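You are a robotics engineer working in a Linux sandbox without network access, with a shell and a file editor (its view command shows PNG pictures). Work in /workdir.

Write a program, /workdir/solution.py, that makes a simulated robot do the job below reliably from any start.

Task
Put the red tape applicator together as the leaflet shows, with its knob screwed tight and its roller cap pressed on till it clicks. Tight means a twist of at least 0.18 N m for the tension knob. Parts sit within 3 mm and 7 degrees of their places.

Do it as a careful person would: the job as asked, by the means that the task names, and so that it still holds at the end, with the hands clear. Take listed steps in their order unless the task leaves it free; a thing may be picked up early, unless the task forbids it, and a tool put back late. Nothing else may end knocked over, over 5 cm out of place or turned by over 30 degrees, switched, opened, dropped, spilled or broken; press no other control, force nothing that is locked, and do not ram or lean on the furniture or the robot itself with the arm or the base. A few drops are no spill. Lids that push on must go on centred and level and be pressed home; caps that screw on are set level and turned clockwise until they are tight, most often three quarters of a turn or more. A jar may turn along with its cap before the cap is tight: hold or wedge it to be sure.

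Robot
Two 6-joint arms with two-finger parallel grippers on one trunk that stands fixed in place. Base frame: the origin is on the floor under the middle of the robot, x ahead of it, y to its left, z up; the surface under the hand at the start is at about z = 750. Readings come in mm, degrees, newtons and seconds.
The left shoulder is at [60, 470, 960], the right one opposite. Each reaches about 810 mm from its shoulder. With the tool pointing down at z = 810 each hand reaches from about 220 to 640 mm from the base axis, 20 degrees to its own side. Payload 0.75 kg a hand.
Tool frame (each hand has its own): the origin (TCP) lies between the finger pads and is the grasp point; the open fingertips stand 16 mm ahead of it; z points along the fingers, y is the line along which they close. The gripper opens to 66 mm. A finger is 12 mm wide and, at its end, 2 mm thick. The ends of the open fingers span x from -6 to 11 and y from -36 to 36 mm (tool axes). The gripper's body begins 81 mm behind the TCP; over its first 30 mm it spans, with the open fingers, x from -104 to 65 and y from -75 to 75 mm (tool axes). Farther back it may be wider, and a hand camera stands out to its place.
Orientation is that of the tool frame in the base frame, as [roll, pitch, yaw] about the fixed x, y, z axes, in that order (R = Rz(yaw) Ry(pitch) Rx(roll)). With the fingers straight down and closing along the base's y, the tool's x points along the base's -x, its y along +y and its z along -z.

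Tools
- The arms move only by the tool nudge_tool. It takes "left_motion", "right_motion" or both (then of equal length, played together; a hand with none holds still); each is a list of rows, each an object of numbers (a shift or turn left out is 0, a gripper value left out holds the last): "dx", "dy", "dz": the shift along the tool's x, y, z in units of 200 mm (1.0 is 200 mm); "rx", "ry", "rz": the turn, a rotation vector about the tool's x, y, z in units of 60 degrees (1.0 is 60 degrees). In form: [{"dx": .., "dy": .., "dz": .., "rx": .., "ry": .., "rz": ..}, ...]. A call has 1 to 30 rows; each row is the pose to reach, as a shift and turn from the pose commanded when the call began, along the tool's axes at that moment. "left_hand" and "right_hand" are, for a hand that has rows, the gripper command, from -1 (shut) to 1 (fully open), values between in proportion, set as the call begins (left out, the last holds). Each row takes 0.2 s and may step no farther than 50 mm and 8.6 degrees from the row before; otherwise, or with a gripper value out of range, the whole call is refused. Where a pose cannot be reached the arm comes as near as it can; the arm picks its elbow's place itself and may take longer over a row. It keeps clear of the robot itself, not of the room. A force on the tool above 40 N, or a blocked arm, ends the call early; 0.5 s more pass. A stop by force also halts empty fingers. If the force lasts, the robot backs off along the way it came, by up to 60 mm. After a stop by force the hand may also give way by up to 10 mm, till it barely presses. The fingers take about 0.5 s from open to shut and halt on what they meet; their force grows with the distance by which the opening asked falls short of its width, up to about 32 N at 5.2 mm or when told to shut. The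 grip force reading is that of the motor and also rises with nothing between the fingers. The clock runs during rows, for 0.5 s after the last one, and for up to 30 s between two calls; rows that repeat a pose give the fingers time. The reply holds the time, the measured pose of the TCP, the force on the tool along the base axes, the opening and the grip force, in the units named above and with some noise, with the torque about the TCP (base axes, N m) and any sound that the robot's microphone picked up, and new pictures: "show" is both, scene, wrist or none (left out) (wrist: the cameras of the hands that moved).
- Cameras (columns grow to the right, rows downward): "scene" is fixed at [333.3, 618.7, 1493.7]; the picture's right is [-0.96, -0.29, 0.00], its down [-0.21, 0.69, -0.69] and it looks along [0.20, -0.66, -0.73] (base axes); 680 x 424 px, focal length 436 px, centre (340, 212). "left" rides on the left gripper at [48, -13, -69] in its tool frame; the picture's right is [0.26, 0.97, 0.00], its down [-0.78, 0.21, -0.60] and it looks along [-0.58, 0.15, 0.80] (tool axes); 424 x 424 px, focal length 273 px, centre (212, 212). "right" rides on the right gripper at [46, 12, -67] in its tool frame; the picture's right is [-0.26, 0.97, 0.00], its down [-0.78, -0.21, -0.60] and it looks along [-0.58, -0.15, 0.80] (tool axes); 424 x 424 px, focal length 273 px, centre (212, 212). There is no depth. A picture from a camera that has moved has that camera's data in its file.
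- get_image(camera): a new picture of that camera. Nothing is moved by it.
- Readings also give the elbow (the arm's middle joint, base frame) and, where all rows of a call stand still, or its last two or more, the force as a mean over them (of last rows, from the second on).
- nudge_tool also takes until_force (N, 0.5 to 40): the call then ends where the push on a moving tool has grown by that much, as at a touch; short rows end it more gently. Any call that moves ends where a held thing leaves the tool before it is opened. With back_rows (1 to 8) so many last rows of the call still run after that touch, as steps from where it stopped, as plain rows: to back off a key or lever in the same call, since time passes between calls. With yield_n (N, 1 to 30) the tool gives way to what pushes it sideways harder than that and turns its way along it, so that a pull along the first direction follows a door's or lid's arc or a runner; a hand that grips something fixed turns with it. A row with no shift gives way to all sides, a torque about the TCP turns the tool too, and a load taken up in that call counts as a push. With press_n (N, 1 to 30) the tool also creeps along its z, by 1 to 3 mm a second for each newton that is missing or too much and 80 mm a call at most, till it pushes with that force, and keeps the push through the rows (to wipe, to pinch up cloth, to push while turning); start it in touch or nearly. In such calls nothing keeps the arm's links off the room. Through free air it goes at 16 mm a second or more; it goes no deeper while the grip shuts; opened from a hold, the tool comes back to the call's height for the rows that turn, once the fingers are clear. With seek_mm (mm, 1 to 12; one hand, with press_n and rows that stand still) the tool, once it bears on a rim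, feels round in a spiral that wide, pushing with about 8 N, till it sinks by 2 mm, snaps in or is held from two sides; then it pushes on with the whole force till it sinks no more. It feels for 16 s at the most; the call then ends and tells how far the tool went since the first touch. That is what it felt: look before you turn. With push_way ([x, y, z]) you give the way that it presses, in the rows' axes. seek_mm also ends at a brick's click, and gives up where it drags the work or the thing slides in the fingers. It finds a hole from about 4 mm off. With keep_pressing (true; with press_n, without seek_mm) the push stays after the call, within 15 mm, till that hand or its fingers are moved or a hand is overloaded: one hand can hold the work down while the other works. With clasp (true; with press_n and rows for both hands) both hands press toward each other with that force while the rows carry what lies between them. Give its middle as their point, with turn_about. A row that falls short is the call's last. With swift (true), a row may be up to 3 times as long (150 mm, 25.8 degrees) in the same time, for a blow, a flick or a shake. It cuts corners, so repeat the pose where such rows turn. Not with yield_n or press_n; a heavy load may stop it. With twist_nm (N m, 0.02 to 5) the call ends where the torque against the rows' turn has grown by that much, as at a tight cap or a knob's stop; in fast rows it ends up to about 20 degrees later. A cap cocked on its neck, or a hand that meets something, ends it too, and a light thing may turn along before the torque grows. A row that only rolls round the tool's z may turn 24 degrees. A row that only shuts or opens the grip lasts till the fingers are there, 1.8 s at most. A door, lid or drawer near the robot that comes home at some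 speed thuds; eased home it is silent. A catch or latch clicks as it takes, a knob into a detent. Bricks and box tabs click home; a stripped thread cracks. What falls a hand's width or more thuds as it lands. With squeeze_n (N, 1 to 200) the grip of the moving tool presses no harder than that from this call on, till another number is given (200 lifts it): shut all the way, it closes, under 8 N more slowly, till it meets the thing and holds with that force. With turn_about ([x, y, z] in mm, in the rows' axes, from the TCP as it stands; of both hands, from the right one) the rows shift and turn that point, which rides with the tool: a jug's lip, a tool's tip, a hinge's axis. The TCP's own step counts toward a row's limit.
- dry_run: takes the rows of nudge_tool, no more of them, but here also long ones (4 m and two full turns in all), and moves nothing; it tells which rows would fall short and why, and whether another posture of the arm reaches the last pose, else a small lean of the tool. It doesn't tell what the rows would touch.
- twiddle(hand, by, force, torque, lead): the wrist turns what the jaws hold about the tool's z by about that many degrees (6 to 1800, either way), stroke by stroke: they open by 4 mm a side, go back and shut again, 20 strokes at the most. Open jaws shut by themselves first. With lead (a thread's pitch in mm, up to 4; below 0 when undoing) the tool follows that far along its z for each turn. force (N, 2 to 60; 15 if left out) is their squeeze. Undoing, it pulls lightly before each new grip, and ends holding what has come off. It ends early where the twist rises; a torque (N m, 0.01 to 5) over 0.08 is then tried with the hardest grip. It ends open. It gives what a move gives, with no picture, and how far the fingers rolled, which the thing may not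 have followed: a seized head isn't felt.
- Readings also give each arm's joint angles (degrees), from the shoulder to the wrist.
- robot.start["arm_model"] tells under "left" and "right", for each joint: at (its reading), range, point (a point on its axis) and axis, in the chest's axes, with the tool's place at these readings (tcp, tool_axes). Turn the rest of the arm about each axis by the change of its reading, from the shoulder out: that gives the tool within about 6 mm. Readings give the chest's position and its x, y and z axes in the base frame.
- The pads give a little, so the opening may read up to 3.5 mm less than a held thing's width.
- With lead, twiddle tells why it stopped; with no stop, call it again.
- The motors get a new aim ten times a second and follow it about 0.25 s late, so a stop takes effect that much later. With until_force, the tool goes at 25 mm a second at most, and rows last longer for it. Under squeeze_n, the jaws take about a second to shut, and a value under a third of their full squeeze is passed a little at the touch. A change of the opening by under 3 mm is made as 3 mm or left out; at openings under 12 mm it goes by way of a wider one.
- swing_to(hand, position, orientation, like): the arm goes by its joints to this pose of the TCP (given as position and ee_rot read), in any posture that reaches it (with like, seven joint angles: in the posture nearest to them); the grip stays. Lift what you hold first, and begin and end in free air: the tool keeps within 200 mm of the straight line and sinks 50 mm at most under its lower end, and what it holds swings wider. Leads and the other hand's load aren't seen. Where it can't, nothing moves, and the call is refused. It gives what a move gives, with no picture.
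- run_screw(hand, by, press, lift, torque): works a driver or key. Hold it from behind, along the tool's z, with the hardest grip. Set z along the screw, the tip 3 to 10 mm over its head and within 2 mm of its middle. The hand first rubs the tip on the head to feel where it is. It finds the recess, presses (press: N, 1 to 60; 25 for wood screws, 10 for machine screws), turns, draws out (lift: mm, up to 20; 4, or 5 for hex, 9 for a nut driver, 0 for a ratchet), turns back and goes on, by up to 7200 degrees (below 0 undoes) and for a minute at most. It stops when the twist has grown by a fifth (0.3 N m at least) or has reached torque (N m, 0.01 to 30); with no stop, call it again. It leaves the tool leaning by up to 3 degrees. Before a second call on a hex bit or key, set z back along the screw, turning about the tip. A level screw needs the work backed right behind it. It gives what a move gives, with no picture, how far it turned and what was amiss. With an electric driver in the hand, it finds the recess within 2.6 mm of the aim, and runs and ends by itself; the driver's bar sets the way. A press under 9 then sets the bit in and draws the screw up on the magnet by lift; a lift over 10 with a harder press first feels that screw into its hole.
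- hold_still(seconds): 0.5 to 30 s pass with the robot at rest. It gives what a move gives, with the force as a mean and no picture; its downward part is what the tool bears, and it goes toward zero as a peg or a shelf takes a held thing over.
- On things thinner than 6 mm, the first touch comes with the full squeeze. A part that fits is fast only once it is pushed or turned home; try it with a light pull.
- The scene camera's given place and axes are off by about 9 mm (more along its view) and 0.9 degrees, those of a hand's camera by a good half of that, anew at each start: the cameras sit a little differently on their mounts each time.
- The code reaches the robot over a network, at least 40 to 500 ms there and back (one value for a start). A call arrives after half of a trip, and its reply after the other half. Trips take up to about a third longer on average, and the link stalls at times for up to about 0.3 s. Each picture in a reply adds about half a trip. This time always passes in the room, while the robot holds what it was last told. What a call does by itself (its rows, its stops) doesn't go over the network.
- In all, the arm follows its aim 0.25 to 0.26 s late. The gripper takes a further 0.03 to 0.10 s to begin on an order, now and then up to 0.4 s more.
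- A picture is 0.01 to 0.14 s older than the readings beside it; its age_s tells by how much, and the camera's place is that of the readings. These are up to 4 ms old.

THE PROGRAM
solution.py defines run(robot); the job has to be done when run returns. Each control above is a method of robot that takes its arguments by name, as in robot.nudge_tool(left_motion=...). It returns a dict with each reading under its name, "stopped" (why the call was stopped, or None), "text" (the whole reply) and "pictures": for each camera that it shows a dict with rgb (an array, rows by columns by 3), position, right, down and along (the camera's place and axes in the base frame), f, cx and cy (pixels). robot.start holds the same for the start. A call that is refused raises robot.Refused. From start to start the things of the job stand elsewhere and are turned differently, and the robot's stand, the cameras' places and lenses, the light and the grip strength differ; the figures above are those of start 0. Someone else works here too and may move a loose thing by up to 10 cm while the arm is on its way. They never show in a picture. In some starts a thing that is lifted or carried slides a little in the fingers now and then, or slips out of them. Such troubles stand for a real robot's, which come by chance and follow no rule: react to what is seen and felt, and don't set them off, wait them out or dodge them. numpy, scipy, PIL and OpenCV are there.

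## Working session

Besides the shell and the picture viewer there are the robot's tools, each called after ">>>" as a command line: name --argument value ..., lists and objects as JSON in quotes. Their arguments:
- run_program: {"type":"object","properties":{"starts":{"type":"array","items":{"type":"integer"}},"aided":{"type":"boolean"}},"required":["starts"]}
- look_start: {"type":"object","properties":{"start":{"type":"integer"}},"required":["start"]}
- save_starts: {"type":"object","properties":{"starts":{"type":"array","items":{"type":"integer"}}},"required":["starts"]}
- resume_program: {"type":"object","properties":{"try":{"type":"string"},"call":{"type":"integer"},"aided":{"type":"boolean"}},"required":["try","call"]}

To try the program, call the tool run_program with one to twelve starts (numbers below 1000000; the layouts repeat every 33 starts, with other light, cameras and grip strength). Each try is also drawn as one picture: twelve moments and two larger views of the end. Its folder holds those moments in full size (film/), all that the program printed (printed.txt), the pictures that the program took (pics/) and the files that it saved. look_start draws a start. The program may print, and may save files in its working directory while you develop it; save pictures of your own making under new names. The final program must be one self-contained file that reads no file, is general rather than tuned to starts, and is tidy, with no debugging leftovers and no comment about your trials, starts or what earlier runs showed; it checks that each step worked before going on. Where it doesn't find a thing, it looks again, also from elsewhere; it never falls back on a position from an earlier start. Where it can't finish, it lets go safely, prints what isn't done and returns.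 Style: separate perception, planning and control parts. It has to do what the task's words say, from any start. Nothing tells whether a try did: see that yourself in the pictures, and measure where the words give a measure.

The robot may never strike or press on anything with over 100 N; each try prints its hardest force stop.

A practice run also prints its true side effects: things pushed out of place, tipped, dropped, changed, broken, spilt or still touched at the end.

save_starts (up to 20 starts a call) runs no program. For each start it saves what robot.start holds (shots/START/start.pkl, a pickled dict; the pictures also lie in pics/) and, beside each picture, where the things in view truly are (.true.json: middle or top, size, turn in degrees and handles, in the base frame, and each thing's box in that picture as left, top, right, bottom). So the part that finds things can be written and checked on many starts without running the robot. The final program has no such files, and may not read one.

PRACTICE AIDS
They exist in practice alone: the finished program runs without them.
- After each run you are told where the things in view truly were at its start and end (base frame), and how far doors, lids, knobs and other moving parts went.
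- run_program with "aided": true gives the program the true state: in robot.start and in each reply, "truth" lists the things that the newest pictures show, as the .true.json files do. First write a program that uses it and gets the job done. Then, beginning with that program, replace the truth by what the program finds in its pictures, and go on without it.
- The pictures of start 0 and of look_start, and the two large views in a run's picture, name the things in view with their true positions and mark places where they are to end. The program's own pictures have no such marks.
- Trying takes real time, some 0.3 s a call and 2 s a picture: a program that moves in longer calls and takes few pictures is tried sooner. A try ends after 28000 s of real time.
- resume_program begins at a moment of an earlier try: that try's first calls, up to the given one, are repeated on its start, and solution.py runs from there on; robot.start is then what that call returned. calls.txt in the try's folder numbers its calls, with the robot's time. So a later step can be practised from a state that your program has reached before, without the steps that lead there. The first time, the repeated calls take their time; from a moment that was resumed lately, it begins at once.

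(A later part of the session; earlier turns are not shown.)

```bash
cd /workdir && cat src/b_things.py
```

```text
# ---------------------------------------------------------------- models of the things

class Shape:
    """A thing with its origin under its middle.

    solids: the prisms that have its colour; others: further ones; edges: the lines that show on it;
    rounds: (centre, radius, bottom, top) of round walls, whose outlines depend on the view;
    period: the turn after which it looks the same, 0 if round.
    """

    def __init__(self, solids, edges, rounds=(), period=0, others=()):
        self.solids, self.bodies, self.edges = solids, solids + list(others), np.array(edges, float)
        self.rounds, self.period = rounds, period * DEG
        self.corners = np.vstack([solid.corners for solid in self.bodies])
        self.height, self.radius = self.corners[:, 2].max(), norm(self.corners[:, :2]).max()
        grid = at_height(np.mgrid[-96:97:12, -96:97:12].reshape(2, -1).T, 1.5)
        self.underside = np.r_[grid[self.distance(grid) < 0] * (1, 1, 0), self.corners[self.corners[:, 2] < 5]]

    def distance(self, points):
        return np.min([solid.distance(points) for solid in self.bodies], 0)

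    def edges_from(self, eye):
        """The fixed edges, and the outlines that the round walls have from this point."""
        sides = []
        for centre, radius, bottom, top in self.rounds:
            x, y = eye[:2] - centre
            for way in (-1, 1):
                angle = np.arctan2(y, x) + way * np.arccos(min(1, radius / np.hypot(x, y)))
                point = centre + radius * np.array([np.cos(angle), np.sin(angle)])
                sides.append(((*point, bottom), (*point, top)))
        return np.r_[self.edges, np.reshape(sides, (-1, 2, 3))]


class Fallen(Shape):
    """A part at rest otherwise than upright, taken as a thing of its own whose +x end is to be raised.

    rest: the part's pose in these axes; rises: angles of raising after which it settles a step nearer to upright.
    """

    def __init__(self, upright, turns, period, rises):
        turn = pose(turn=Rotation.from_euler('zxy', turns, degrees=True).as_rotvec())
        corners = apply(turn, upright.corners)
        middle = (corners.min(0) + corners.max(0)) / 2
        self.upright, self.rest, self.rises = upright, pose((*-middle[:2], -corners[:, 2].min())) @ turn, rises
        super().__init__([solid.moved(self.rest) for solid in upright.solids], [], period=period)
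        self.underside = self.corners

    def edges_from(self, eye):
        return apply(self.rest, self.upright.edges_from(apply(inv(self.rest), eye)))


def circle(radius, z, centre=(0, 0)):
    return loop(at_height(polygon(radius, 40 if radius > 20 else 24 if radius > 6 else 12, centre), z))


def round_shape(radius, height, bore):
    edges = circle(radius, 0) + circle(radius, height) + circle(bore, 0) + circle(bore, height)
    return Shape([Prism(polygon(radius, 24), 0, height)], edges, [(np.zeros(2), radius, 0, height)])


def box_shape(length, width, height):
    solid = Prism(rectangle(-length / 2, length / 2, -width / 2, width / 2), 0, height)
    return Shape([solid], solid.edges(), period=180)


def grip_shape():
    """A channel that is open below, with a flared mouth."""
    solid = Prism(rectangle(-34.75, 34.75, -6.2, 6.2), 0, 41.4)
    slot = [(3.15, 0), (1.75, 3), (1.75, 34.5), (-1.75, 34.5), (-1.75, 3), (-3.15, 0)]
    near, far = (np.array([(x, y, z) for y, z in slot]) for x in (-34.75, 34.75))
    edges = loop(near)[1:] + loop(far)[1:] + [(near[0], far[0]), (near[-1], far[-1])]
    return Shape([solid], solid.edges() + edges, period=180)


def bar_shape():
    """The edges across its ends count several times, as they alone show how it sits in the fingers."""
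    face = [(8.3, 0), (9.8, 4), (9.8, 56), (8.3, 60), (-8.3, 60), (-9.8, 56), (-9.8, 4), (-8.3, 0)]
    near, far = (np.array([(x, y, z) for x, z in face]) for y in (-1.45, 1.45))
    across = [(near[k], far[k]) for k in (0, 1, 3, 4, 6, 7)]
    solids = [Prism(rectangle(-x, x, -1.45, 1.45), z, 60 - z) for x, z in face[:2]]
    return Shape(solids, loop(near) + loop(far) + 4 * across, period=360)


def knob_shape():
    body = Prism(polygon(16, 12), 4.1, 16)
    edges = body.edges() + circle(4.25, 16) + circle(4.25, 0) + circle(9, 0) + circle(9, 4.1)
    return Shape([body, Prism(polygon(9, 12), 0, 4.1)], edges, period=30)


def tape_shape():
    outer, inner = polygon(50.55, 64), polygon(38.3, 64)
    solids = [Prism(np.r_[outer[np.arange(k - 5, k + 1)], inner[[k, k - 5]]], 0, 48) for k in range(0, 64, 4)]
    edges = circle(50.55, 0) + circle(50.55, 48) + circle(40.7, 48) + circle(37.9, 48)
    return Shape(solids, edges, [(np.zeros(2), 50.55, 0, 48)])


def cap_shape():
    solids = [Prism(polygon(7.5, 24), 0, 11.9), Prism(polygon(5.3, 24), 0, 14)]
    return Shape(solids, circle(7.5, 0) + circle(7.5, 11.9) + circle(3, 0), [(np.zeros(2), 7.5, 0, 11.9)])


def hub_shape():
    """A flange and a tube, with four fins between them."""
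    solids = [Prism(polygon(43, 40), 0, 3), Prism(polygon(11, 24), 0, 53)]
    solids += [Prism(outline, 0, top) for half, top in ((37.1, 34), (33, 42.3))
               for outline in (rectangle(-half, half, -1.4, 1.4), rectangle(-1.4, 1.4, -half, half))]
    edges = circle(43, 3) + circle(43, 0) + circle(11, 53) + circle(4.5, 53)
    for quarter, y in product(range(4), (-1.4, 1.4)):
        fin = [(11, y, 42.3), (33, y, 42.3), (37.1, y, 34), (37.1, y, 3)]
        edges += loop(apply(flat(0, 0, quarter * 90 * DEG, 0), fin))[1:]
    return Shape(solids, edges, period=90)


# The frame's features, in its own axes.
SPINDLE, SPINDLE_TOP = np.array([-25.13, -11.37]), 83.0
PIN, PIN_TOP = np.array([58.03, 10.6]), 65.8
SOCKET, SOCKET_TOP = np.array([71.0, 41.7]), 19.7
NOTCH, NOTCH_FLOOR = np.array([-21.12, 50.0]), 55.67
PLATE_TOP = 2.85


def frame_shape():
    """A plate with a notched wall, a socket and two rods."""
    plate = np.array([(85, 51.25), (-85, 51.25), (-79.09, 0.74), (-57.02, -41.3), (-25.17, -51.25), (4.84, -39.28),
                      (72.65, 0.54), (85.3, 34.65)])
    socket = Prism(rectangle(57.15, 84.75, 36.28, 47.06), PLATE_TOP, SOCKET_TOP)
    wall = [(-80.8, PLATE_TOP), (-80.8, 61.67), (-57.53, 61.67), (-57.53, NOTCH_FLOOR), (15.29, NOTCH_FLOOR),
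            (15.29, 61.67), (42.47, 61.67), (42.47, PLATE_TOP)]
    inner, outer = (np.array([(x, y, z) for x, z in wall]) for y in (48.74, 51.25))
    edges = (loop(at_height(plate, PLATE_TOP)) + loop(at_height(plate, 0)) + socket.edges()[4:]
             + loop(at_height(rectangle(60.5, 81.5, 39.78, 43.67), SOCKET_TOP))
             + loop(inner)[1:] + loop(outer)[1:] + list(zip(inner, outer))[1:-1]
             + circle(3.15, SPINDLE_TOP, SPINDLE) + circle(2.12, PIN_TOP, PIN))
    solids = [Prism(plate, 0, PLATE_TOP), socket] + [
        Prism(rectangle(x0, x1, 48.74, 51.25), 0, top)
        for x0, x1, top in ((-80.8, 42.47, NOTCH_FLOOR), (-80.8, -57.53, 61.67), (15.29, 42.47, 61.67))]
    rods = [(SPINDLE, 3.83, 20, SPINDLE_TOP - 2), (PIN, 2.87, 20, PIN_TOP - 2)]
    others = [Prism(polygon(radius - 0.1, 12, centre), 0, top + 1) for centre, radius, _, top in rods]
    return Shape(solids, edges, rods, 360, others)


SHAPES = {
    'frame': frame_shape(),
    'ring': round_shape(16, 8, 4.5),
    'hub': hub_shape(),
    'tape': tape_shape(),
    'collar': round_shape(13.05, 8, 4.45),
    'knob': knob_shape(),
    'roller': round_shape(11, 54, 3.5),
    'cap': cap_shape(),
    'holder': box_shape(69.8, 49.8, 20),
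    'bar': bar_shape(),
    'grip': grip_shape(),
}
FALLEN = {
    'ring on its side': Fallen(SHAPES['ring'], (0, 0, 90), 180, (75, 65)),
    'hub on its side': Fallen(SHAPES['hub'], (45, 0, 116.6), 360, (106, 96, 86)),
    'tape on its side': Fallen(SHAPES['tape'], (0, 0, 90), 180, (90, 80, 70)),
    'collar on its side': Fallen(SHAPES['collar'], (0, 0, 90), 180, (75, 65)),
    'knob on its side': Fallen(SHAPES['knob'], (15, 0, 90), 360, (85, 77, 70)),
    'knob on its head': Fallen(SHAPES['knob'], (15, 0, 180), 30, (90, 84, 78)),
    'roller on its side': Fallen(SHAPES['roller'], (0, 0, 90), 180, (90, 85)),
    'cap on its side': Fallen(SHAPES['cap'], (0, 0, 90), 360, (85, 75)),
    'cap on its rim': Fallen(SHAPES['cap'], (0, 0, 141), 360, (55, 65)),
    'cap on its head': Fallen(SHAPES['cap'], (0, 0, 180), 0, (85, 75)),
    'bar on its side': Fallen(SHAPES['bar'], (90, 0, 90), 180, (90,)),
    'bar on its edge': Fallen(SHAPES['bar'], (0, 0, 90), 180, (90,)),
    'grip on its side': Fallen(SHAPES['grip'], (0, 90, 0), 360, (90,)),
    'grip on its end': Fallen(SHAPES['grip'], (0, 0, 90), 360, (90, 80, 70)),
    'grip on its head': Fallen(SHAPES['grip'], (0, 0, 180), 180, (90, 80, 70)),
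}
SHAPES.update(FALLEN)


def part_of(name):
    return name.split()[0]


def rests_of(name):
    """The names of all ways in which this thing may rest, the upright one first."""
    return [other for other in SHAPES if part_of(other) == part_of(name)]


# In the leaflet's order: where on the frame each part goes, the height of its seat, and the height of what guides it.
SEATS = {
    'ring': (SPINDLE, PLATE_TOP, SPINDLE_TOP),
    'hub': (SPINDLE, PLATE_TOP + 8, SPINDLE_TOP),
    'tape': (SPINDLE, PLATE_TOP + 11, PLATE_TOP + 50.3),
    'collar': (SPINDLE, PLATE_TOP + 61, SPINDLE_TOP),
    'knob': (SPINDLE, PLATE_TOP + 69, SPINDLE_TOP),
    'roller': (PIN, PLATE_TOP, PIN_TOP),
    'cap': (PIN, PLATE_TOP + 54.5, PIN_TOP),
    'bar': (SOCKET, PLATE_TOP, SOCKET_TOP),
    'grip': (NOTCH, 22.3, NOTCH_FLOOR),
}
# The same for the bar in its holder.
SLOT = (np.zeros(2), 3.0, 20.0)
# How far above their seats these parts rest before they are screwed or pressed down.
UNFASTENED = {'knob': 7.5, 'cap': 2.5}


class Scene:
    """Where the things are: loose ones in the base frame, mounted ones in the frame's axes.

    homes: where the things were first seen; brace: the pose of the hand that holds the frame down, while it does;
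    mishaps: tool poses at setbacks.
    """

    def __init__(self):
        self.board, self.loose, self.mounted, self.homes, self.brace, self.mishaps = None, {}, {}, {}, None, []

    def places(self, **supposed):
        loose = {**self.loose, **supposed}
        on_frame = self.mounted.items() if 'frame' in loose else ()
        return {**loose, **{name: loose['frame'] @ seat for name, seat in on_frame}}

    def others(self, *names, **supposed):
        parts = [part_of(name) for name in (*names, *supposed)]
        return [(name, place) for name, place in self.places(**supposed).items() if part_of(name) not in parts]

    def riders(self, name):
        """The things that go along with this one."""
        return {'frame': list(self.mounted), 'holder': ['bar'] * ('bar' in self.loose)}.get(name, [])

    def supposing(self, name, place):
        """A copy in which a loose thing stands elsewhere."""
        other, change, moved = copy(self), place @ inv(self.loose[name]), (name, *self.riders(name))
        other.loose = {key: change @ old if key in moved else old for key, old in self.loose.items()}
        return other

    def within_board(self, points):
        """How far inside the board's border these points lie."""
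        local = (points[..., :2] - self.board[:2, 3]) @ self.board[:2, :2]
        return (np.array(BOARD_SIZE) / 2 - np.abs(local)).min(-1)
```

>>> run_program --starts '[111,112,113,114,115,116,117,118,119,120,121,122]'

```text
start 111: the program ran to its end; ended at 1198 s after 516 calls; force stops 0; side effects: none; picture: runs/058_start111/film.png
truly, at the start (base frame, mm): applicator frame middle [558.0, 52.0, 799.0], turned 87.0 degrees; brake ring middle [463.0, 102.0, 762.0], turned -58.0 degrees; tape hub middle [558.0, 216.0, 784.0], turned -90.0 degrees; parcel tape middle [432.0, 297.0, 782.0], turned 99.0 degrees; pressure collar middle [638.0, 255.0, 762.0], turned 132.0 degrees; press roller middle [644.0, -103.0, 785.0], turned 144.0 degrees; tear bar middle [568.0, -189.0, 792.0], turned -90.0 degrees; palm grip middle [584.0, -275.0, 779.0], turned 4.0 degrees; tension knob middle [448.0, 41.0, 766.0], turned -167.0 degrees; roller cap middle [487.0, -180.0, 765.0], turned -87.0 degrees; applicator board middle [511.0, 46.0, 754.0], turned -90.0 degrees; slotted holder middle [570.0, -189.0, 768.0], turned -90.0 degrees; marker pen middle [655.0, 525.0, 759.0], turned 7.0 degrees
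truly, at the end (base frame, mm): applicator frame middle [407.0, 3.0, 799.0], turned -125.0 degrees; tape hub middle [411.0, 31.0, 795.0], turned -125.0 degrees; parcel tape middle [411.0, 30.0, 796.0], turned 57.0 degrees; pressure collar middle [411.0, 30.0, 826.0], turned 96.0 degrees; press roller middle [383.0, -50.0, 788.0], turned -169.0 degrees; tear bar middle [402.0, -79.0, 791.0], turned -125.0 degrees; palm grip middle [460.0, -7.0, 801.0], turned 55.0 degrees; tension knob middle [412.0, 31.0, 838.0], turned 154.0 degrees; roller cap middle [383.0, -50.0, 822.0], turned -62.0 degrees; slotted holder middle [569.0, -190.0, 768.0], turned -91.0 degrees
truly, parts that move: flat cup carton first short base flap turns from 90 (shut) to 0 (open) degrees: 0.1 at the start, 0.1 to 0.1 on the way, 0.1 at the end; flat cup carton second long base flap turns from 90 (shut) to 0 (open) degrees: 0 at the start, 0 to 0 on the way, 0 at the end; flat sock carton second long base flap turns from 90 (shut) to 0 (open) degrees: -0 at the start, -0 to -0 on the way, -0 at the end; used tissue carton first short base flap turns from 90 (shut) to 0 (open) degrees: -8.8 at the start, -8.8 to -8.8 on the way, -8.8 at the end; flat sock carton first long base flap turns from 90 (shut) to 0 (open) degrees: 0 at the start, 0 to 0 on the way, 0 at the end; flat biscuit carton first long base flap turns from 90 (shut) to 0 (open) degrees: 0 at the start, 0 to 0 on the way, 0 at the end; used tissue carton first long base flap turns from 90 (shut) to 0 (open) degrees: -9.8 at the start, -9.8 to -9.8 on the way, -9.8 at the end; flat cup carton first long base flap turns from 90 (shut) to 0 (open) degrees: 0 at the start, 0 to 0 on the way, 0 at the end
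All parts are mounted.

start 112: the program ran to its end; ended at 1259 s after 532 calls; force stops 0; side effects: none; picture: runs/058_start112/film.png
truly, at the start (base frame, mm): applicator frame middle [407.0, -66.0, 799.0], turned -2.0 degrees; brake ring middle [583.0, 91.0, 762.0], turned -165.0 degrees; tape hub middle [336.0, 83.0, 784.0], turned -148.0 degrees; parcel tape middle [491.0, 204.0, 782.0], turned 159.0 degrees; pressure collar middle [601.0, 34.0, 762.0], turned 178.0 degrees; press roller middle [377.0, -359.0, 785.0], turned 83.0 degrees; tear bar middle [510.0, -326.0, 792.0], turned -90.0 degrees; palm grip middle [438.0, -346.0, 779.0], turned -32.0 degrees; tension knob middle [582.0, -46.0, 766.0], turned -178.0 degrees; roller cap middle [323.0, -249.0, 765.0], turned -132.0 degrees; slotted holder middle [511.0, -326.0, 768.0], turned -90.0 degrees; applicator board middle [452.0, -91.0, 754.0], turned -90.0 degrees
truly, at the end (base frame, mm): applicator frame middle [363.0, -19.0, 799.0], turned -95.0 degrees; tape hub middle [353.0, 9.0, 795.0], turned 175.0 degrees; parcel tape middle [353.0, 8.0, 796.0], turned 141.0 degrees; pressure collar middle [353.0, 9.0, 826.0], turned 152.0 degrees; press roller middle [369.0, -76.0, 788.0], turned 128.0 degrees; tear bar middle [398.0, -93.0, 791.0], turned -95.0 degrees; palm grip middle [415.0, -1.0, 801.0], turned 85.0 degrees; tension knob middle [354.0, 8.0, 838.0], turned 120.0 degrees; roller cap middle [369.0, -77.0, 822.0], turned -117.0 degrees; slotted holder middle [512.0, -326.0, 768.0], turned -90.0 degrees; marker pen middle [605.0, 425.0, 759.0], turned 7.0 degrees; new tape roll middle [605.0, 515.0, 774.0], turned -90.0 degrees; applicator board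 middle [452.0, -91.0, 754.0], turned -90.0 degrees
truly, parts that move: flat cup carton first short base flap turns from 90 (shut) to 0 (open) degrees: 0.1 at the start, 0.1 to 0.1 on the way, 0.1 at the end; used tissue carton first short base flap turns from 90 (shut) to 0 (open) degrees: -8.8 at the start, -8.8 to -8.8 on the way, -8.8 at the end; flat biscuit carton first short base flap turns from 90 (shut) to 0 (open) degrees: 0.1 at the start, 0.1 to 0.1 on the way, 0.1 at the end; used tissue carton second long base flap turns from 90 (shut) to 0 (open) degrees: -0 at the start, -0 to -0 on the way, -0 at the end; flat cup carton second long base flap turns from 90 (shut) to 0 (open) degrees: 0 at the start, 0 to 0 on the way, 0 at the end; flat sock carton second long base flap turns from 90 (shut) to 0 (open) degrees: -0 at the start, -0 to -0 on the way, -0 at the end; flat biscuit carton second long base flap turns from 90 (shut) to 0 (open) degrees: 0 at the start, 0 to 0 on the way, 0 at the end; flat tea carton first short base flap turns from 90 (shut) to 0 (open) degrees: 0.1 at the start, 0.1 to 0.1 on the way, 0.1 at the end
All parts are mounted.

start 113: the program ran to its end; ended at 1208 s after 568 calls; force stops 0; side effects: none; picture: runs/058_start113/film.png
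truly, at the start (base frame, mm): applicator frame middle [620.0, 103.0, 799.0], turned -29.0 degrees; brake ring middle [455.0, 58.0, 762.0], turned 98.0 degrees; tape hub middle [512.0, 254.0, 784.0], turned -82.0 degrees; parcel tape middle [447.0, 443.0, 782.0], turned -13.0 degrees; pressure collar middle [541.0, 403.0, 762.0], turned -89.0 degrees; press roller middle [411.0, -150.0, 785.0], turned -150.0 degrees; tear bar middle [563.0, -155.0, 792.0], turned -90.0 degrees; palm grip middle [495.0, -41.0, 779.0], turned -79.0 degrees; tension knob middle [378.0, 295.0, 766.0], turned -86.0 degrees; roller cap middle [642.0, -87.0, 765.0], turned 151.0 degrees; applicator board middle [505.0, 80.0, 754.0], turned -90.0 degrees; marker pen middle [655.0, 575.0, 759.0], turned 7.0 degrees; slotted holder middle [565.0, -155.0, 768.0], turned -90.0 degrees
truly, at the end (base frame, mm): applicator frame middle [413.0, -5.0, 799.0], turned -96.0 degrees; tape hub middle [404.0, 22.0, 795.0], turned -96.0 degrees; parcel tape middle [403.0, 21.0, 796.0], turned -58.0 degrees; pressure collar middle [404.0, 21.0, 826.0], turned -140.0 degrees; press roller middle [417.0, -64.0, 788.0], turned -136.0 degrees; tear bar middle [448.0, -80.0, 791.0], turned -96.0 degrees; palm grip middle [464.0, 12.0, 801.0], turned -96.0 degrees; tension knob middle [404.0, 21.0, 838.0], turned -142.0 degrees; roller cap middle [418.0, -63.0, 822.0], turned 156.0 degrees; slotted holder middle [533.0, -172.0, 768.0], turned -91.0 degrees
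truly, parts that move: flat cup carton second long base flap turns from 90 (shut) to 0 (open) degrees: 0 at the start, 0 to 0 on the way, 0 at the end; flat cup carton first short base flap turns from 90 (shut) to 0 (open) degrees: 0.1 at the start, 0.1 to 0.1 on the way, 0.1 at the end; flat sock carton second long base flap turns from 90 (shut) to 0 (open) degrees: -0 at the start, -0 to -0 on the way, -0 at the end; flat biscuit carton second long base flap turns from 90 (shut) to 0 (open) degrees: 0 at the start, 0 to 0 on the way, 0 at the end; flat sock carton first long base flap turns from 90 (shut) to 0 (open) degrees: 0 at the start, 0 to 0 on the way, 0 at the end; flat sock carton second short base flap turns from 90 (shut) to 0 (open) degrees: -0 at the start, -0 to -0 on the way, -0 at the end; flat biscuit carton first long base flap turns from 90 (shut) to 0 (open) degrees: 0 at the start, 0 to 0 on the way, 0 at the end; used tissue carton first long base flap turns from 90 (shut) to 0 (open) degrees: -9.8 at the start, -9.8 to -9.8 on the way, -9.8 at the end
All parts are mounted.

start 114: the program ran to its end; ended at 1175 s after 495 calls; force stops 0; side effects: none; picture: runs/058_start114/film.png
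truly, at the start (base frame, mm): applicator frame middle [518.0, 62.0, 799.0], turned 170.0 degrees; brake ring middle [304.0, 184.0, 762.0], turned 129.0 degrees; tape hub middle [540.0, 253.0, 784.0], turned -174.0 degrees; parcel tape middle [368.0, 310.0, 782.0], turned -91.0 degrees; pressure collar middle [308.0, 43.0, 762.0], turned -165.0 degrees; press roller middle [540.0, -85.0, 785.0], turned 40.0 degrees; tear bar middle [472.0, -204.0, 792.0], turned -91.0 degrees; palm grip middle [324.0, -260.0, 779.0], turned 126.0 degrees; tension knob middle [404.0, 196.0, 766.0], turned -76.0 degrees; roller cap middle [449.0, -282.0, 765.0], turned -73.0 degrees; slotted holder middle [474.0, -204.0, 768.0], turned -91.0 degrees; applicator board middle [418.0, 32.0, 754.0], turned -91.0 degrees
truly, at the end (base frame, mm): applicator frame middle [408.0, 8.0, 799.0], turned -110.0 degrees; tape hub middle [406.0, 36.0, 795.0], turned 160.0 degrees; parcel tape middle [406.0, 35.0, 796.0], turned -112.0 degrees; press roller middle [399.0, -50.0, 788.0], turned 50.0 degrees; tear bar middle [424.0, -73.0, 791.0], turned -110.0 degrees; palm grip middle [463.0, 12.0, 801.0], turned 70.0 degrees; tension knob middle [407.0, 36.0, 838.0], turned -101.0 degrees; roller cap middle [399.0, -50.0, 822.0], turned -53.0 degrees; slotted holder middle [474.0, -204.0, 768.0], turned -91.0 degrees; marker pen middle [555.0, 525.0, 759.0], turned 7.0 degrees; new tape roll middle [555.0, 615.0, 774.0], turned -90.0 degrees
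truly, parts that move: flat cup carton first short base flap turns from 90 (shut) to 0 (open) degrees: 0.1 at the start, 0.1 to 0.1 on the way, 0.1 at the end; used tissue carton first short base flap turns from 90 (shut) to 0 (open) degrees: -8.8 at the start, -8.8 to -8.8 on the way, -8.8 at the end; flat biscuit carton first short base flap turns from 90 (shut) to 0 (open) degrees: 0.1 at the start, 0.1 to 0.1 on the way, 0.1 at the end; flat cup carton second long base flap turns from 90 (shut) to 0 (open) degrees: 0 at the start, 0 to 0 on the way, 0 at the end; used tissue carton second long base flap turns from 90 (shut) to 0 (open) degrees: -0 at the start, -0 to -0 on the way, -0 at the end; used tissue carton first long base flap turns from 90 (shut) to 0 (open) degrees: -9.8 at the start, -9.8 to -9.8 on the way, -9.8 at the end; flat sock carton first long base flap turns from 90 (shut) to 0 (open) degrees: 0 at the start, 0 to 0 on the way, 0 at the end; flat biscuit carton first long base flap turns from 90 (shut) to 0 (open) degrees: 0 at the start, 0 to 0 on the way, 0 at the end
All parts are mounted.

start 115: the program ran to its end; ended at 1324 s after 518 calls; force stops 0; side effects: none; picture: runs/058_start115/film.png
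truly, at the start (base frame, mm): applicator frame middle [560.0, -52.0, 799.0], turned -174.0 degrees; brake ring middle [324.0, 19.0, 762.0], turned 171.0 degrees; tape hub middle [539.0, 166.0, 784.0], turned 17.0 degrees; parcel tape middle [402.0, 278.0, 782.0], turned 39.0 degrees; pressure collar middle [436.0, -65.0, 762.0], turned -27.0 degrees; press roller middle [603.0, -284.0, 785.0], turned 78.0 degrees; tear bar middle [515.0, -310.0, 792.0], turned -90.0 degrees; palm grip middle [587.0, -199.0, 779.0], turned -175.0 degrees; tension knob middle [357.0, -61.0, 766.0], turned 101.0 degrees; slotted holder middle [517.0, -310.0, 768.0], turned -90.0 degrees; applicator board middle [457.0, -75.0, 754.0], turned -90.0 degrees; flat cup carton first short base flap middle [814.0, -321.0, 786.0], turned to 0.1 degrees (shut 90.0, open 0.0); flat cup carton second long base flap middle [814.0, -356.0, 783.0], turned to 0.0 degrees (shut 90.0, open 0.0); used tissue carton first short base flap middle [842.0, -307.0, 818.0], turned to -8.8 degrees (shut 90.0, open 0.0); flat tea carton first short base flap middle [818.0, -323.0, 774.0], turned to 0.1 degrees (shut 90.0, open 0.0); flat biscuit carton first short base flap middle [830.0, -320.0, 792.0], turned to 0.1 degrees (shut 90.0, open 0.0)
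truly, at the end (base frame, mm): applicator frame middle [366.0, -23.0, 799.0], turned -95.0 degrees; tape hub middle [357.0, 3.0, 795.0], turned -5.0 degrees; parcel tape middle [357.0, 4.0, 796.0], turned 12.0 degrees; pressure collar middle [357.0, 3.0, 826.0], turned 69.0 degrees; press roller middle [372.0, -82.0, 788.0], turned 113.0 degrees; tear bar middle [401.0, -97.0, 791.0], turned -96.0 degrees; palm grip middle [418.0, -6.0, 801.0], turned -95.0 degrees; tension knob middle [357.0, 3.0, 838.0], turned 92.0 degrees; roller cap middle [372.0, -81.0, 822.0], turned 177.0 degrees; slotted holder middle [515.0, -311.0, 768.0], turned -90.0 degrees; marker pen middle [605.0, 425.0, 759.0], turned 7.0 degrees; new tape roll middle [605.0, 515.0, 774.0], turned -90.0 degrees
truly, parts that move: flat cup carton first short base flap turns from 90 (shut) to 0 (open) degrees: 0.1 at the start, 0.1 to 0.1 on the way, 0.1 at the end; flat cup carton second long base flap turns from 90 (shut) to 0 (open) degrees: 0 at the start, 0 to 0 on the way, 0 at the end; used tissue carton first short base flap turns from 90 (shut) to 0 (open) degrees: -8.8 at the start, -8.8 to -8.8 on the way, -8.8 at the end; flat tea carton first short base flap turns from 90 (shut) to 0 (open) degrees: 0.1 at the start, 0.1 to 0.1 on the way, 0.1 at the end; flat biscuit carton first short base flap turns from 90 (shut) to 0 (open) degrees: 0.1 at the start, 0.1 to 0.1 on the way, 0.1 at the end; used tissue carton second long base flap turns from 90 (shut) to 0 (open) degrees: -0 at the start, -0 to -0 on the way, -0 at the end; flat sock carton second long base flap turns from 90 (shut) to 0 (open) degrees: -0 at the start, -0 to -0 on the way, -0 at the end; flat biscuit carton second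 long base flap turns from 90 (shut) to 0 (open) degrees: 0 at the start, 0 to 0 on the way, 0 at the end
All parts are mounted.

start 116: the program ran to its end; ended at 1148 s after 494 calls; force stops 0; side effects: none; picture: runs/058_start116/film.png
truly, at the start (base frame, mm): applicator frame middle [423.0, -58.0, 799.0], turned -69.0 degrees; brake ring middle [453.0, 217.0, 762.0], turned -157.0 degrees; tape hub middle [493.0, 129.0, 784.0], turned 71.0 degrees; parcel tape middle [313.0, 195.0, 782.0], turned -35.0 degrees; pressure collar middle [293.0, -24.0, 762.0], turned -99.0 degrees; press roller middle [385.0, -310.0, 785.0], turned -133.0 degrees; tear bar middle [463.0, -305.0, 792.0], turned -90.0 degrees; palm grip middle [290.0, -301.0, 779.0], turned 146.0 degrees; tension knob middle [363.0, 78.0, 766.0], turned 118.0 degrees; roller cap middle [534.0, -178.0, 765.0], turned -62.0 degrees; applicator board middle [405.0, -70.0, 754.0], turned -90.0 degrees; slotted holder middle [465.0, -305.0, 768.0], turned -90.0 degrees; applicator leaflet middle [716.0, 35.0, 883.0], turned -88.0 degrees; marker pen middle [555.0, 425.0, 759.0], turned 7.0 degrees
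truly, at the end (base frame, mm): applicator frame middle [398.0, 10.0, 799.0], turned -94.0 degrees; tape hub middle [388.0, 37.0, 795.0], turned 87.0 degrees; parcel tape middle [387.0, 36.0, 796.0], turned -38.0 degrees; pressure collar middle [388.0, 37.0, 826.0], turned -54.0 degrees; tension knob middle [389.0, 37.0, 838.0], turned 66.0 degrees; slotted holder middle [465.0, -305.0, 768.0], turned -90.0 degrees; marker pen middle [555.0, 425.0, 759.0], turned 7.0 degrees; new tape roll middle [555.0, 515.0, 774.0], turned -90.0 degrees; applicator board middle [405.0, -70.0, 754.0], turned -90.0 degrees
truly, parts that move: used tissue carton first short base flap turns from 90 (shut) to 0 (open) degrees: -8.8 at the start, -8.8 to -8.8 on the way, -8.8 at the end; flat cup carton first short base flap turns from 90 (shut) to 0 (open) degrees: 0.1 at the start, 0.1 to 0.1 on the way, 0.1 at the end; flat biscuit carton first short base flap turns from 90 (shut) to 0 (open) degrees: 0.1 at the start, 0.1 to 0.1 on the way, 0.1 at the end; used tissue carton second long base flap turns from 90 (shut) to 0 (open) degrees: -0 at the start, -0 to -0 on the way, -0 at the end; flat cup carton second long base flap turns from 90 (shut) to 0 (open) degrees: 0 at the start, 0 to 0 on the way, 0 at the end; flat sock carton second long base flap turns from 90 (shut) to 0 (open) degrees: -0 at the start, -0 to -0 on the way, -0 at the end; flat biscuit carton second long base flap turns from 90 (shut) to 0 (open) degrees: 0 at the start, 0 to 0 on the way, 0 at the end; flat sock carton first short base flap turns from 90 (shut) to 0 (open) degrees: 0 at the start, 0 to 0 on the way, 0 at the end
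All parts are mounted.

start 117: the program ran to its end; ended at 1159 s after 515 calls; force stops 0; side effects: none; picture: runs/058_start117/film.png
truly, at the start (base frame, mm): applicator frame middle [510.0, -81.0, 799.0], turned -142.0 degrees; brake ring middle [266.0, 58.0, 762.0], turned 155.0 degrees; tape hub middle [445.0, 231.0, 784.0], turned -27.0 degrees; parcel tape middle [295.0, 265.0, 782.0], turned -61.0 degrees; pressure collar middle [409.0, 47.0, 762.0], turned -146.0 degrees; press roller middle [345.0, -325.0, 785.0], turned 130.0 degrees; tear bar middle [463.0, -305.0, 792.0], turned -90.0 degrees; palm grip middle [506.0, -395.0, 779.0], turned -80.0 degrees; tension knob middle [355.0, 1.0, 766.0], turned 32.0 degrees; roller cap middle [418.0, -363.0, 765.0], turned -90.0 degrees; applicator board middle [405.0, -70.0, 754.0], turned -90.0 degrees; slotted holder middle [465.0, -305.0, 768.0], turned -90.0 degrees
truly, at the end (base frame, mm): applicator frame middle [340.0, -37.0, 799.0], turned -125.0 degrees; tape hub middle [345.0, -9.0, 795.0], turned -36.0 degrees; parcel tape middle [345.0, -8.0, 796.0], turned -126.0 degrees; pressure collar middle [345.0, -9.0, 826.0], turned -162.0 degrees; press roller middle [316.0, -90.0, 788.0], turned 156.0 degrees; tear bar middle [332.0, -117.0, 791.0], turned -125.0 degrees; palm grip middle [394.0, -48.0, 801.0], turned -125.0 degrees; tension knob middle [345.0, -9.0, 838.0], turned 34.0 degrees; roller cap middle [315.0, -90.0, 822.0], turned -55.0 degrees; slotted holder middle [465.0, -305.0, 768.0], turned -90.0 degrees; marker pen middle [555.0, 425.0, 759.0], turned 7.0 degrees; new tape roll middle [555.0, 515.0, 774.0], turned -90.0 degrees; applicator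 board middle [406.0, -70.0, 754.0], turned -90.0 degrees
truly, parts that move: used tissue carton first short base flap turns from 90 (shut) to 0 (open) degrees: -8.8 at the start, -8.8 to -8.8 on the way, -8.8 at the end; flat cup carton first short base flap turns from 90 (shut) to 0 (open) degrees: 0.1 at the start, 0.1 to 0.1 on the way, 0.1 at the end; flat biscuit carton first short base flap turns from 90 (shut) to 0 (open) degrees: 0.1 at the start, 0.1 to 0.1 on the way, 0.1 at the end; used tissue carton second long base flap turns from 90 (shut) to 0 (open) degrees: -0 at the start, -0 to -0 on the way, -0 at the end; flat cup carton second long base flap turns from 90 (shut) to 0 (open) degrees: 0 at the start, 0 to 0 on the way, 0 at the end; flat sock carton second long base flap turns from 90 (shut) to 0 (open) degrees: -0 at the start, -0 to -0 on the way, -0 at the end; flat biscuit carton second long base flap turns from 90 (shut) to 0 (open) degrees: 0 at the start, 0 to 0 on the way, 0 at the end; flat tea carton first short base flap turns from 90 (shut) to 0 (open) degrees: 0.1 at the start, 0.1 to 0.1 on the way, 0.1 at the end
Setback: the tape is not between the fingers.
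All parts are mounted.

start 118: the program ran to its end; ended at 839 s after 300 calls; force stops 0; side effects: none; picture: runs/058_start118/film.png
truly, at the start (base frame, mm): applicator frame middle [446.0, 124.0, 799.0], turned -90.0 degrees; brake ring middle [561.0, 170.0, 762.0], turned -154.0 degrees; tape hub middle [439.0, 301.0, 784.0], turned 44.0 degrees; parcel tape middle [401.0, 472.0, 782.0], turned 39.0 degrees; pressure collar middle [365.0, 119.0, 762.0], turned -55.0 degrees; press roller middle [309.0, -192.0, 785.0], turned -168.0 degrees; tear bar middle [463.0, -105.0, 792.0], turned -90.0 degrees; palm grip middle [325.0, -99.0, 779.0], turned -63.0 degrees; tension knob middle [270.0, 309.0, 766.0], turned 142.0 degrees; roller cap middle [443.0, 13.0, 765.0], turned 18.0 degrees; slotted holder middle [465.0, -105.0, 768.0], turned -90.0 degrees; applicator board middle [405.0, 130.0, 754.0], turned -90.0 degrees; applicator leaflet middle [753.0, 300.0, 883.0], turned -106.0 degrees; marker pen middle [555.0, 625.0, 759.0], turned 7.0 degrees
truly, at the end (base frame, mm): applicator frame middle [322.0, -42.0, 799.0], turned -94.0 degrees; tape hub middle [312.0, -15.0, 795.0], turned 13.0 degrees; parcel tape middle [392.0, 47.0, 808.0], turned -8.0 degrees; pressure collar middle [365.0, 119.0, 762.0], turned -55.0 degrees; press roller middle [309.0, -192.0, 785.0], turned -168.0 degrees; tear bar middle [464.0, -105.0, 792.0], turned -90.0 degrees; palm grip middle [384.0, -183.0, 779.0], turned -136.0 degrees; tension knob middle [270.0, 309.0, 766.0], turned 142.0 degrees; roller cap middle [443.0, 13.0, 765.0], turned 18.0 degrees; applicator board middle [405.0, 130.0, 754.0], turned -90.0 degrees; marker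 pen middle [555.0, 625.0, 759.0], turned 7.0 degrees; slotted holder middle [465.0, -105.0, 768.0], turned -90.0 degrees
truly, parts that move: used tissue carton first short base flap turns from 90 (shut) to 0 (open) degrees: -8.8 at the start, -8.8 to -8.8 on the way, -8.8 at the end; flat cup carton first short base flap turns from 90 (shut) to 0 (open) degrees: 0.1 at the start, 0.1 to 0.1 on the way, 0.1 at the end; flat biscuit carton first short base flap turns from 90 (shut) to 0 (open) degrees: 0.1 at the start, 0.1 to 0.1 on the way, 0.1 at the end; flat cup carton second long base flap turns from 90 (shut) to 0 (open) degrees: 0 at the start, 0 to 0 on the way, 0 at the end; used tissue carton first long base flap turns from 90 (shut) to 0 (open) degrees: -9.8 at the start, -9.8 to -9.8 on the way, -9.8 at the end; flat sock carton first long base flap turns from 90 (shut) to 0 (open) degrees: 0 at the start, 0 to 0 on the way, 0 at the end; flat biscuit carton first long base flap turns from 90 (shut) to 0 (open) degrees: 0 at the start, 0 to 0 on the way, 0 at the end; flat thread carton first long base flap turns from 90 (shut) to 0 (open) degrees: 0 at the start, 0 to 0 on the way, 0 at the end
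Setback: the tape does not go down.
Setback: the tape does not go down.
Setback: the tape does not go down.
Setback: the tape does not go down.
Setback: the tape does not go down.
Setback: the tape is not between the fingers.
Setback: the tape is not to be seen.
Giving up: too many setbacks.
Not mounted: tape, collar, knob, roller, cap, bar, grip.

start 119: the program ran to its end; ended at 1162 s after 484 calls; force stops 0; side effects: none; picture: runs/058_start119/film.png
truly, at the start (base frame, mm): applicator frame middle [474.0, 89.0, 799.0], turned 0.0 degrees; brake ring middle [286.0, 72.0, 762.0], turned 133.0 degrees; tape hub middle [385.0, 248.0, 784.0], turned 18.0 degrees; parcel tape middle [289.0, 387.0, 782.0], turned -144.0 degrees; pressure collar middle [317.0, 149.0, 762.0], turned -55.0 degrees; press roller middle [521.0, -186.0, 785.0], turned -105.0 degrees; tear bar middle [434.0, -172.0, 792.0], turned -88.0 degrees; palm grip middle [286.0, -120.0, 779.0], turned -77.0 degrees; tension knob middle [231.0, 187.0, 766.0], turned -158.0 degrees; roller cap middle [471.0, -41.0, 765.0], turned 170.0 degrees; applicator board middle [368.0, 61.0, 754.0], turned -88.0 degrees; slotted holder middle [436.0, -172.0, 768.0], turned -88.0 degrees; applicator leaflet middle [716.0, 185.0, 883.0], turned -100.0 degrees; marker pen middle [505.0, 575.0, 759.0], turned 7.0 degrees
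truly, at the end (base frame, mm): applicator frame middle [405.0, 16.0, 799.0], turned -93.0 degrees; tape hub middle [396.0, 43.0, 795.0], turned -9.0 degrees; parcel tape middle [395.0, 43.0, 796.0], turned -166.0 degrees; pressure collar middle [396.0, 42.0, 826.0], turned -57.0 degrees; press roller middle [413.0, -42.0, 788.0], turned -121.0 degrees; tear bar middle [441.0, -56.0, 791.0], turned -93.0 degrees; palm grip middle [456.0, 35.0, 801.0], turned -93.0 degrees; tension knob middle [395.0, 42.0, 838.0], turned 128.0 degrees; roller cap middle [413.0, -42.0, 822.0], turned -124.0 degrees; marker pen middle [505.0, 575.0, 759.0], turned 7.0 degrees; slotted holder middle [436.0, -172.0, 768.0], turned -88.0 degrees; new tape roll middle [505.0, 665.0, 774.0], turned -90.0 degrees; applicator board middle [368.0, 61.0, 754.0], turned -88.0 degrees
truly, parts that move: used tissue carton first short base flap turns from 90 (shut) to 0 (open) degrees: -8.8 at the start, -8.8 to -8.8 on the way, -8.8 at the end; flat cup carton first short base flap turns from 90 (shut) to 0 (open) degrees: 0.1 at the start, 0.1 to 0.1 on the way, 0.1 at the end; flat biscuit carton first short base flap turns from 90 (shut) to 0 (open) degrees: 0.1 at the start, 0.1 to 0.1 on the way, 0.1 at the end; flat sock carton first short base flap turns from 90 (shut) to 0 (open) degrees: 0 at the start, 0 to 0 on the way, 0 at the end; used tissue carton second long base flap turns from 90 (shut) to 0 (open) degrees: -0 at the start, -0 to -0 on the way, -0 at the end; flat cup carton second long base flap turns from 90 (shut) to 0 (open) degrees: 0 at the start, 0 to 0 on the way, 0 at the end; flat biscuit carton second long base flap turns from 90 (shut) to 0 (open) degrees: 0 at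 the start, 0 to 0 on the way, 0 at the end; used tissue carton first long base flap turns from 90 (shut) to 0 (open) degrees: -9.8 at the start, -9.8 to -9.8 on the way, -9.8 at the end
All parts are mounted.

start 120: the program ran to its end; ended at 1203 s after 574 calls; force stops 0; side effects: none; picture: runs/058_start120/film.png
truly, at the start (base frame, mm): applicator frame middle [606.0, 42.0, 799.0], turned 122.0 degrees; brake ring middle [626.0, 185.0, 762.0], turned 67.0 degrees; tape hub middle [605.0, 271.0, 784.0], turned 13.0 degrees; parcel tape middle [465.0, 305.0, 782.0], turned -90.0 degrees; pressure collar middle [374.0, 343.0, 762.0], turned -23.0 degrees; press roller middle [423.0, -88.0, 785.0], turned 102.0 degrees; tear bar middle [563.0, -205.0, 792.0], turned -90.0 degrees; palm grip middle [455.0, -273.0, 779.0], turned 170.0 degrees; tension knob middle [382.0, 99.0, 766.0], turned -122.0 degrees; roller cap middle [435.0, -197.0, 765.0], turned -65.0 degrees; applicator board middle [505.0, 30.0, 754.0], turned -90.0 degrees; slotted holder middle [565.0, -205.0, 768.0], turned -90.0 degrees; marker pen middle [655.0, 525.0, 759.0], turned 7.0 degrees
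truly, at the end (base frame, mm): applicator frame middle [407.0, 15.0, 799.0], turned -131.0 degrees; tape hub middle [415.0, 42.0, 795.0], turned -41.0 degrees; parcel tape middle [415.0, 41.0, 796.0], turned -141.0 degrees; press roller middle [378.0, -35.0, 788.0], turned 100.0 degrees; tear bar middle [393.0, -65.0, 791.0], turned -131.0 degrees; palm grip middle [460.0, -1.0, 801.0], turned -131.0 degrees; tension knob middle [416.0, 42.0, 838.0], turned -153.0 degrees; roller cap middle [378.0, -35.0, 822.0], turned -56.0 degrees; slotted holder middle [565.0, -205.0, 768.0], turned -90.0 degrees
truly, parts that move: flat cup carton first short base flap turns from 90 (shut) to 0 (open) degrees: 0.1 at the start, 0.1 to 0.1 on the way, 0.1 at the end; flat cup carton second long base flap turns from 90 (shut) to 0 (open) degrees: 0 at the start, 0 to 0 on the way, 0 at the end; flat sock carton second long base flap turns from 90 (shut) to 0 (open) degrees: -0 at the start, -0 to -0 on the way, -0 at the end; used tissue carton first short base flap turns from 90 (shut) to 0 (open) degrees: -8.8 at the start, -8.8 to -8.8 on the way, -8.8 at the end; flat sock carton first long base flap turns from 90 (shut) to 0 (open) degrees: 0 at the start, 0 to 0 on the way, 0 at the end; flat biscuit carton first long base flap turns from 90 (shut) to 0 (open) degrees: 0 at the start, 0 to 0 on the way, 0 at the end; used tissue carton first long base flap turns from 90 (shut) to 0 (open) degrees: -9.8 at the start, -9.8 to -9.8 on the way, -9.8 at the end; flat cup carton first long base flap turns from 90 (shut) to 0 (open) degrees: 0 at the start, 0 to 0 on the way, 0 at the end
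All parts are mounted.

start 121: the program ran to its end; ended at 1124 s after 482 calls; force stops 0; side effects: none; picture: runs/058_start121/film.png
truly, at the start (base frame, mm): applicator frame middle [446.0, 74.0, 799.0], turned -90.0 degrees; brake ring middle [545.0, 142.0, 762.0], turned -116.0 degrees; tape hub middle [368.0, 243.0, 784.0], turned 167.0 degrees; parcel tape middle [464.0, 368.0, 782.0], turned 178.0 degrees; pressure collar middle [361.0, 45.0, 762.0], turned 14.0 degrees; press roller middle [521.0, -173.0, 785.0], turned 31.0 degrees; tear bar middle [463.0, -155.0, 792.0], turned -90.0 degrees; palm grip middle [303.0, -67.0, 779.0], turned 40.0 degrees; tension knob middle [454.0, 276.0, 766.0], turned 5.0 degrees; roller cap middle [306.0, -180.0, 765.0], turned 83.0 degrees; slotted holder middle [465.0, -155.0, 768.0], turned -90.0 degrees; applicator board middle [405.0, 80.0, 754.0], turned -90.0 degrees; marker pen middle [555.0, 575.0, 759.0], turned 7.0 degrees; applicator leaflet middle [743.0, 218.0, 883.0], turned -81.0 degrees; new tape roll middle [555.0, 665.0, 774.0], turned -90.0 degrees
truly, at the end (base frame, mm): applicator frame middle [382.0, 50.0, 799.0], turned -127.0 degrees; tape hub middle [389.0, 77.0, 795.0], turned 142.0 degrees; parcel tape middle [388.0, 78.0, 796.0], turned 121.0 degrees; pressure collar middle [389.0, 77.0, 826.0], turned 8.0 degrees; press roller middle [356.0, -2.0, 788.0], turned 63.0 degrees; tear bar middle [372.0, -30.0, 791.0], turned -127.0 degrees; palm grip middle [436.0, 38.0, 801.0], turned 53.0 degrees; tension knob middle [389.0, 78.0, 838.0], turned -26.0 degrees; roller cap middle [356.0, -2.0, 822.0], turned 95.0 degrees; slotted holder middle [465.0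, -155.0, 768.0], turned -90.0 degrees; marker pen middle [555.0, 575.0, 759.0], turned 7.0 degrees; new tape roll middle [555.0, 665.0, 774.0], turned -90.0 degrees; applicator board middle [405.0, 80.0, 754.0], turned -90.0 degrees
truly, parts that move: flat cup carton first short base flap turns from 90 (shut) to 0 (open) degrees: 0.1 at the start, 0.1 to 0.1 on the way, 0.1 at the end; used tissue carton first short base flap turns from 90 (shut) to 0 (open) degrees: -8.8 at the start, -8.8 to -8.8 on the way, -8.8 at the end; flat sock carton first short base flap turns from 90 (shut) to 0 (open) degrees: 0 at the start, 0 to 0 on the way, 0 at the end; flat biscuit carton first short base flap turns from 90 (shut) to 0 (open) degrees: 0.1 at the start, 0.1 to 0.1 on the way, 0.1 at the end; flat cup carton second long base flap turns from 90 (shut) to 0 (open) degrees: 0 at the start, 0 to 0 on the way, 0 at the end; flat sock carton second long base flap turns from 90 (shut) to 0 (open) degrees: -0 at the start, -0 to -0 on the way, -0 at the end; used tissue carton second long base flap turns from 90 (shut) to 0 (open) degrees: -0 at the start, -0 to -0 on the way, -0 at the end; flat biscuit carton second long base flap turns from 90 (shut) to 0 (open) degrees: 0 at the start, 0 to 0 on the way, 0 at the end
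All parts are mounted.

start 122: the program ran to its end; ended at 1094 s after 494 calls; force stops 0; side effects: none; picture: runs/058_start122/film.png
truly, at the start (base frame, mm): applicator frame middle [511.0, 120.0, 799.0], turned 157.0 degrees; brake ring middle [373.0, 298.0, 762.0], turned -109.0 degrees; tape hub middle [593.0, 307.0, 784.0], turned -151.0 degrees; parcel tape middle [431.0, 426.0, 782.0], turned 78.0 degrees; pressure collar middle [321.0, 399.0, 762.0], turned -54.0 degrees; press roller middle [580.0, -118.0, 785.0], turned 28.0 degrees; tear bar middle [511.0, -121.0, 792.0], turned -91.0 degrees; palm grip middle [462.0, -19.0, 779.0], turned -110.0 degrees; tension knob middle [430.0, 236.0, 766.0], turned -87.0 degrees; roller cap middle [351.0, -188.0, 765.0], turned -143.0 degrees; applicator board middle [455.0, 115.0, 754.0], turned -91.0 degrees; slotted holder middle [513.0, -121.0, 768.0], turned -91.0 degrees
truly, at the end (base frame, mm): applicator frame middle [360.0, -22.0, 799.0], turned -97.0 degrees; tape hub middle [352.0, 4.0, 795.0], turned 175.0 degrees; parcel tape middle [351.0, 4.0, 796.0], turned 32.0 degrees; pressure collar middle [352.0, 4.0, 826.0], turned -111.0 degrees; press roller middle [363.0, -81.0, 788.0], turned 51.0 degrees; tear bar middle [391.0, -97.0, 791.0], turned -97.0 degrees; palm grip middle [412.0, -6.0, 801.0], turned -97.0 degrees; tension knob middle [352.0, 5.0, 838.0], turned -133.0 degrees; roller cap middle [363.0, -80.0, 822.0], turned -131.0 degrees; applicator board middle [456.0, 115.0, 754.0], turned -90.0 degrees; slotted holder middle [513.0, -121.0, 768.0], turned -90.0 degrees
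truly, parts that move: flat cup carton first short base flap turns from 90 (shut) to 0 (open) degrees: 0.1 at the start, 0.1 to 0.1 on the way, 0.1 at the end; flat cup carton second long base flap turns from 90 (shut) to 0 (open) degrees: 0 at the start, 0 to 0 on the way, 0 at the end; used tissue carton first short base flap turns from 90 (shut) to 0 (open) degrees: -8.8 at the start, -8.8 to -8.8 on the way, -8.8 at the end; flat tea carton first short base flap turns from 90 (shut) to 0 (open) degrees: 0.1 at the start, 0.1 to 0.1 on the way, 0.1 at the end; flat sock carton first long base flap turns from 90 (shut) to 0 (open) degrees: 0 at the start, 0 to 0 on the way, 0 at the end; used tissue carton first long base flap turns from 90 (shut) to 0 (open) degrees: -9.8 at the start, -9.8 to -9.8 on the way, -9.8 at the end; flat biscuit carton first long base flap turns from 90 (shut) to 0 (open) degrees: 0 at the start, 0 to 0 on the way, 0 at the end; flat sock carton second long base flap turns from 90 (shut) to 0 (open) degrees: -0 at the start, -0 to -0 on the way, -0 at the end
All parts are mounted.
```

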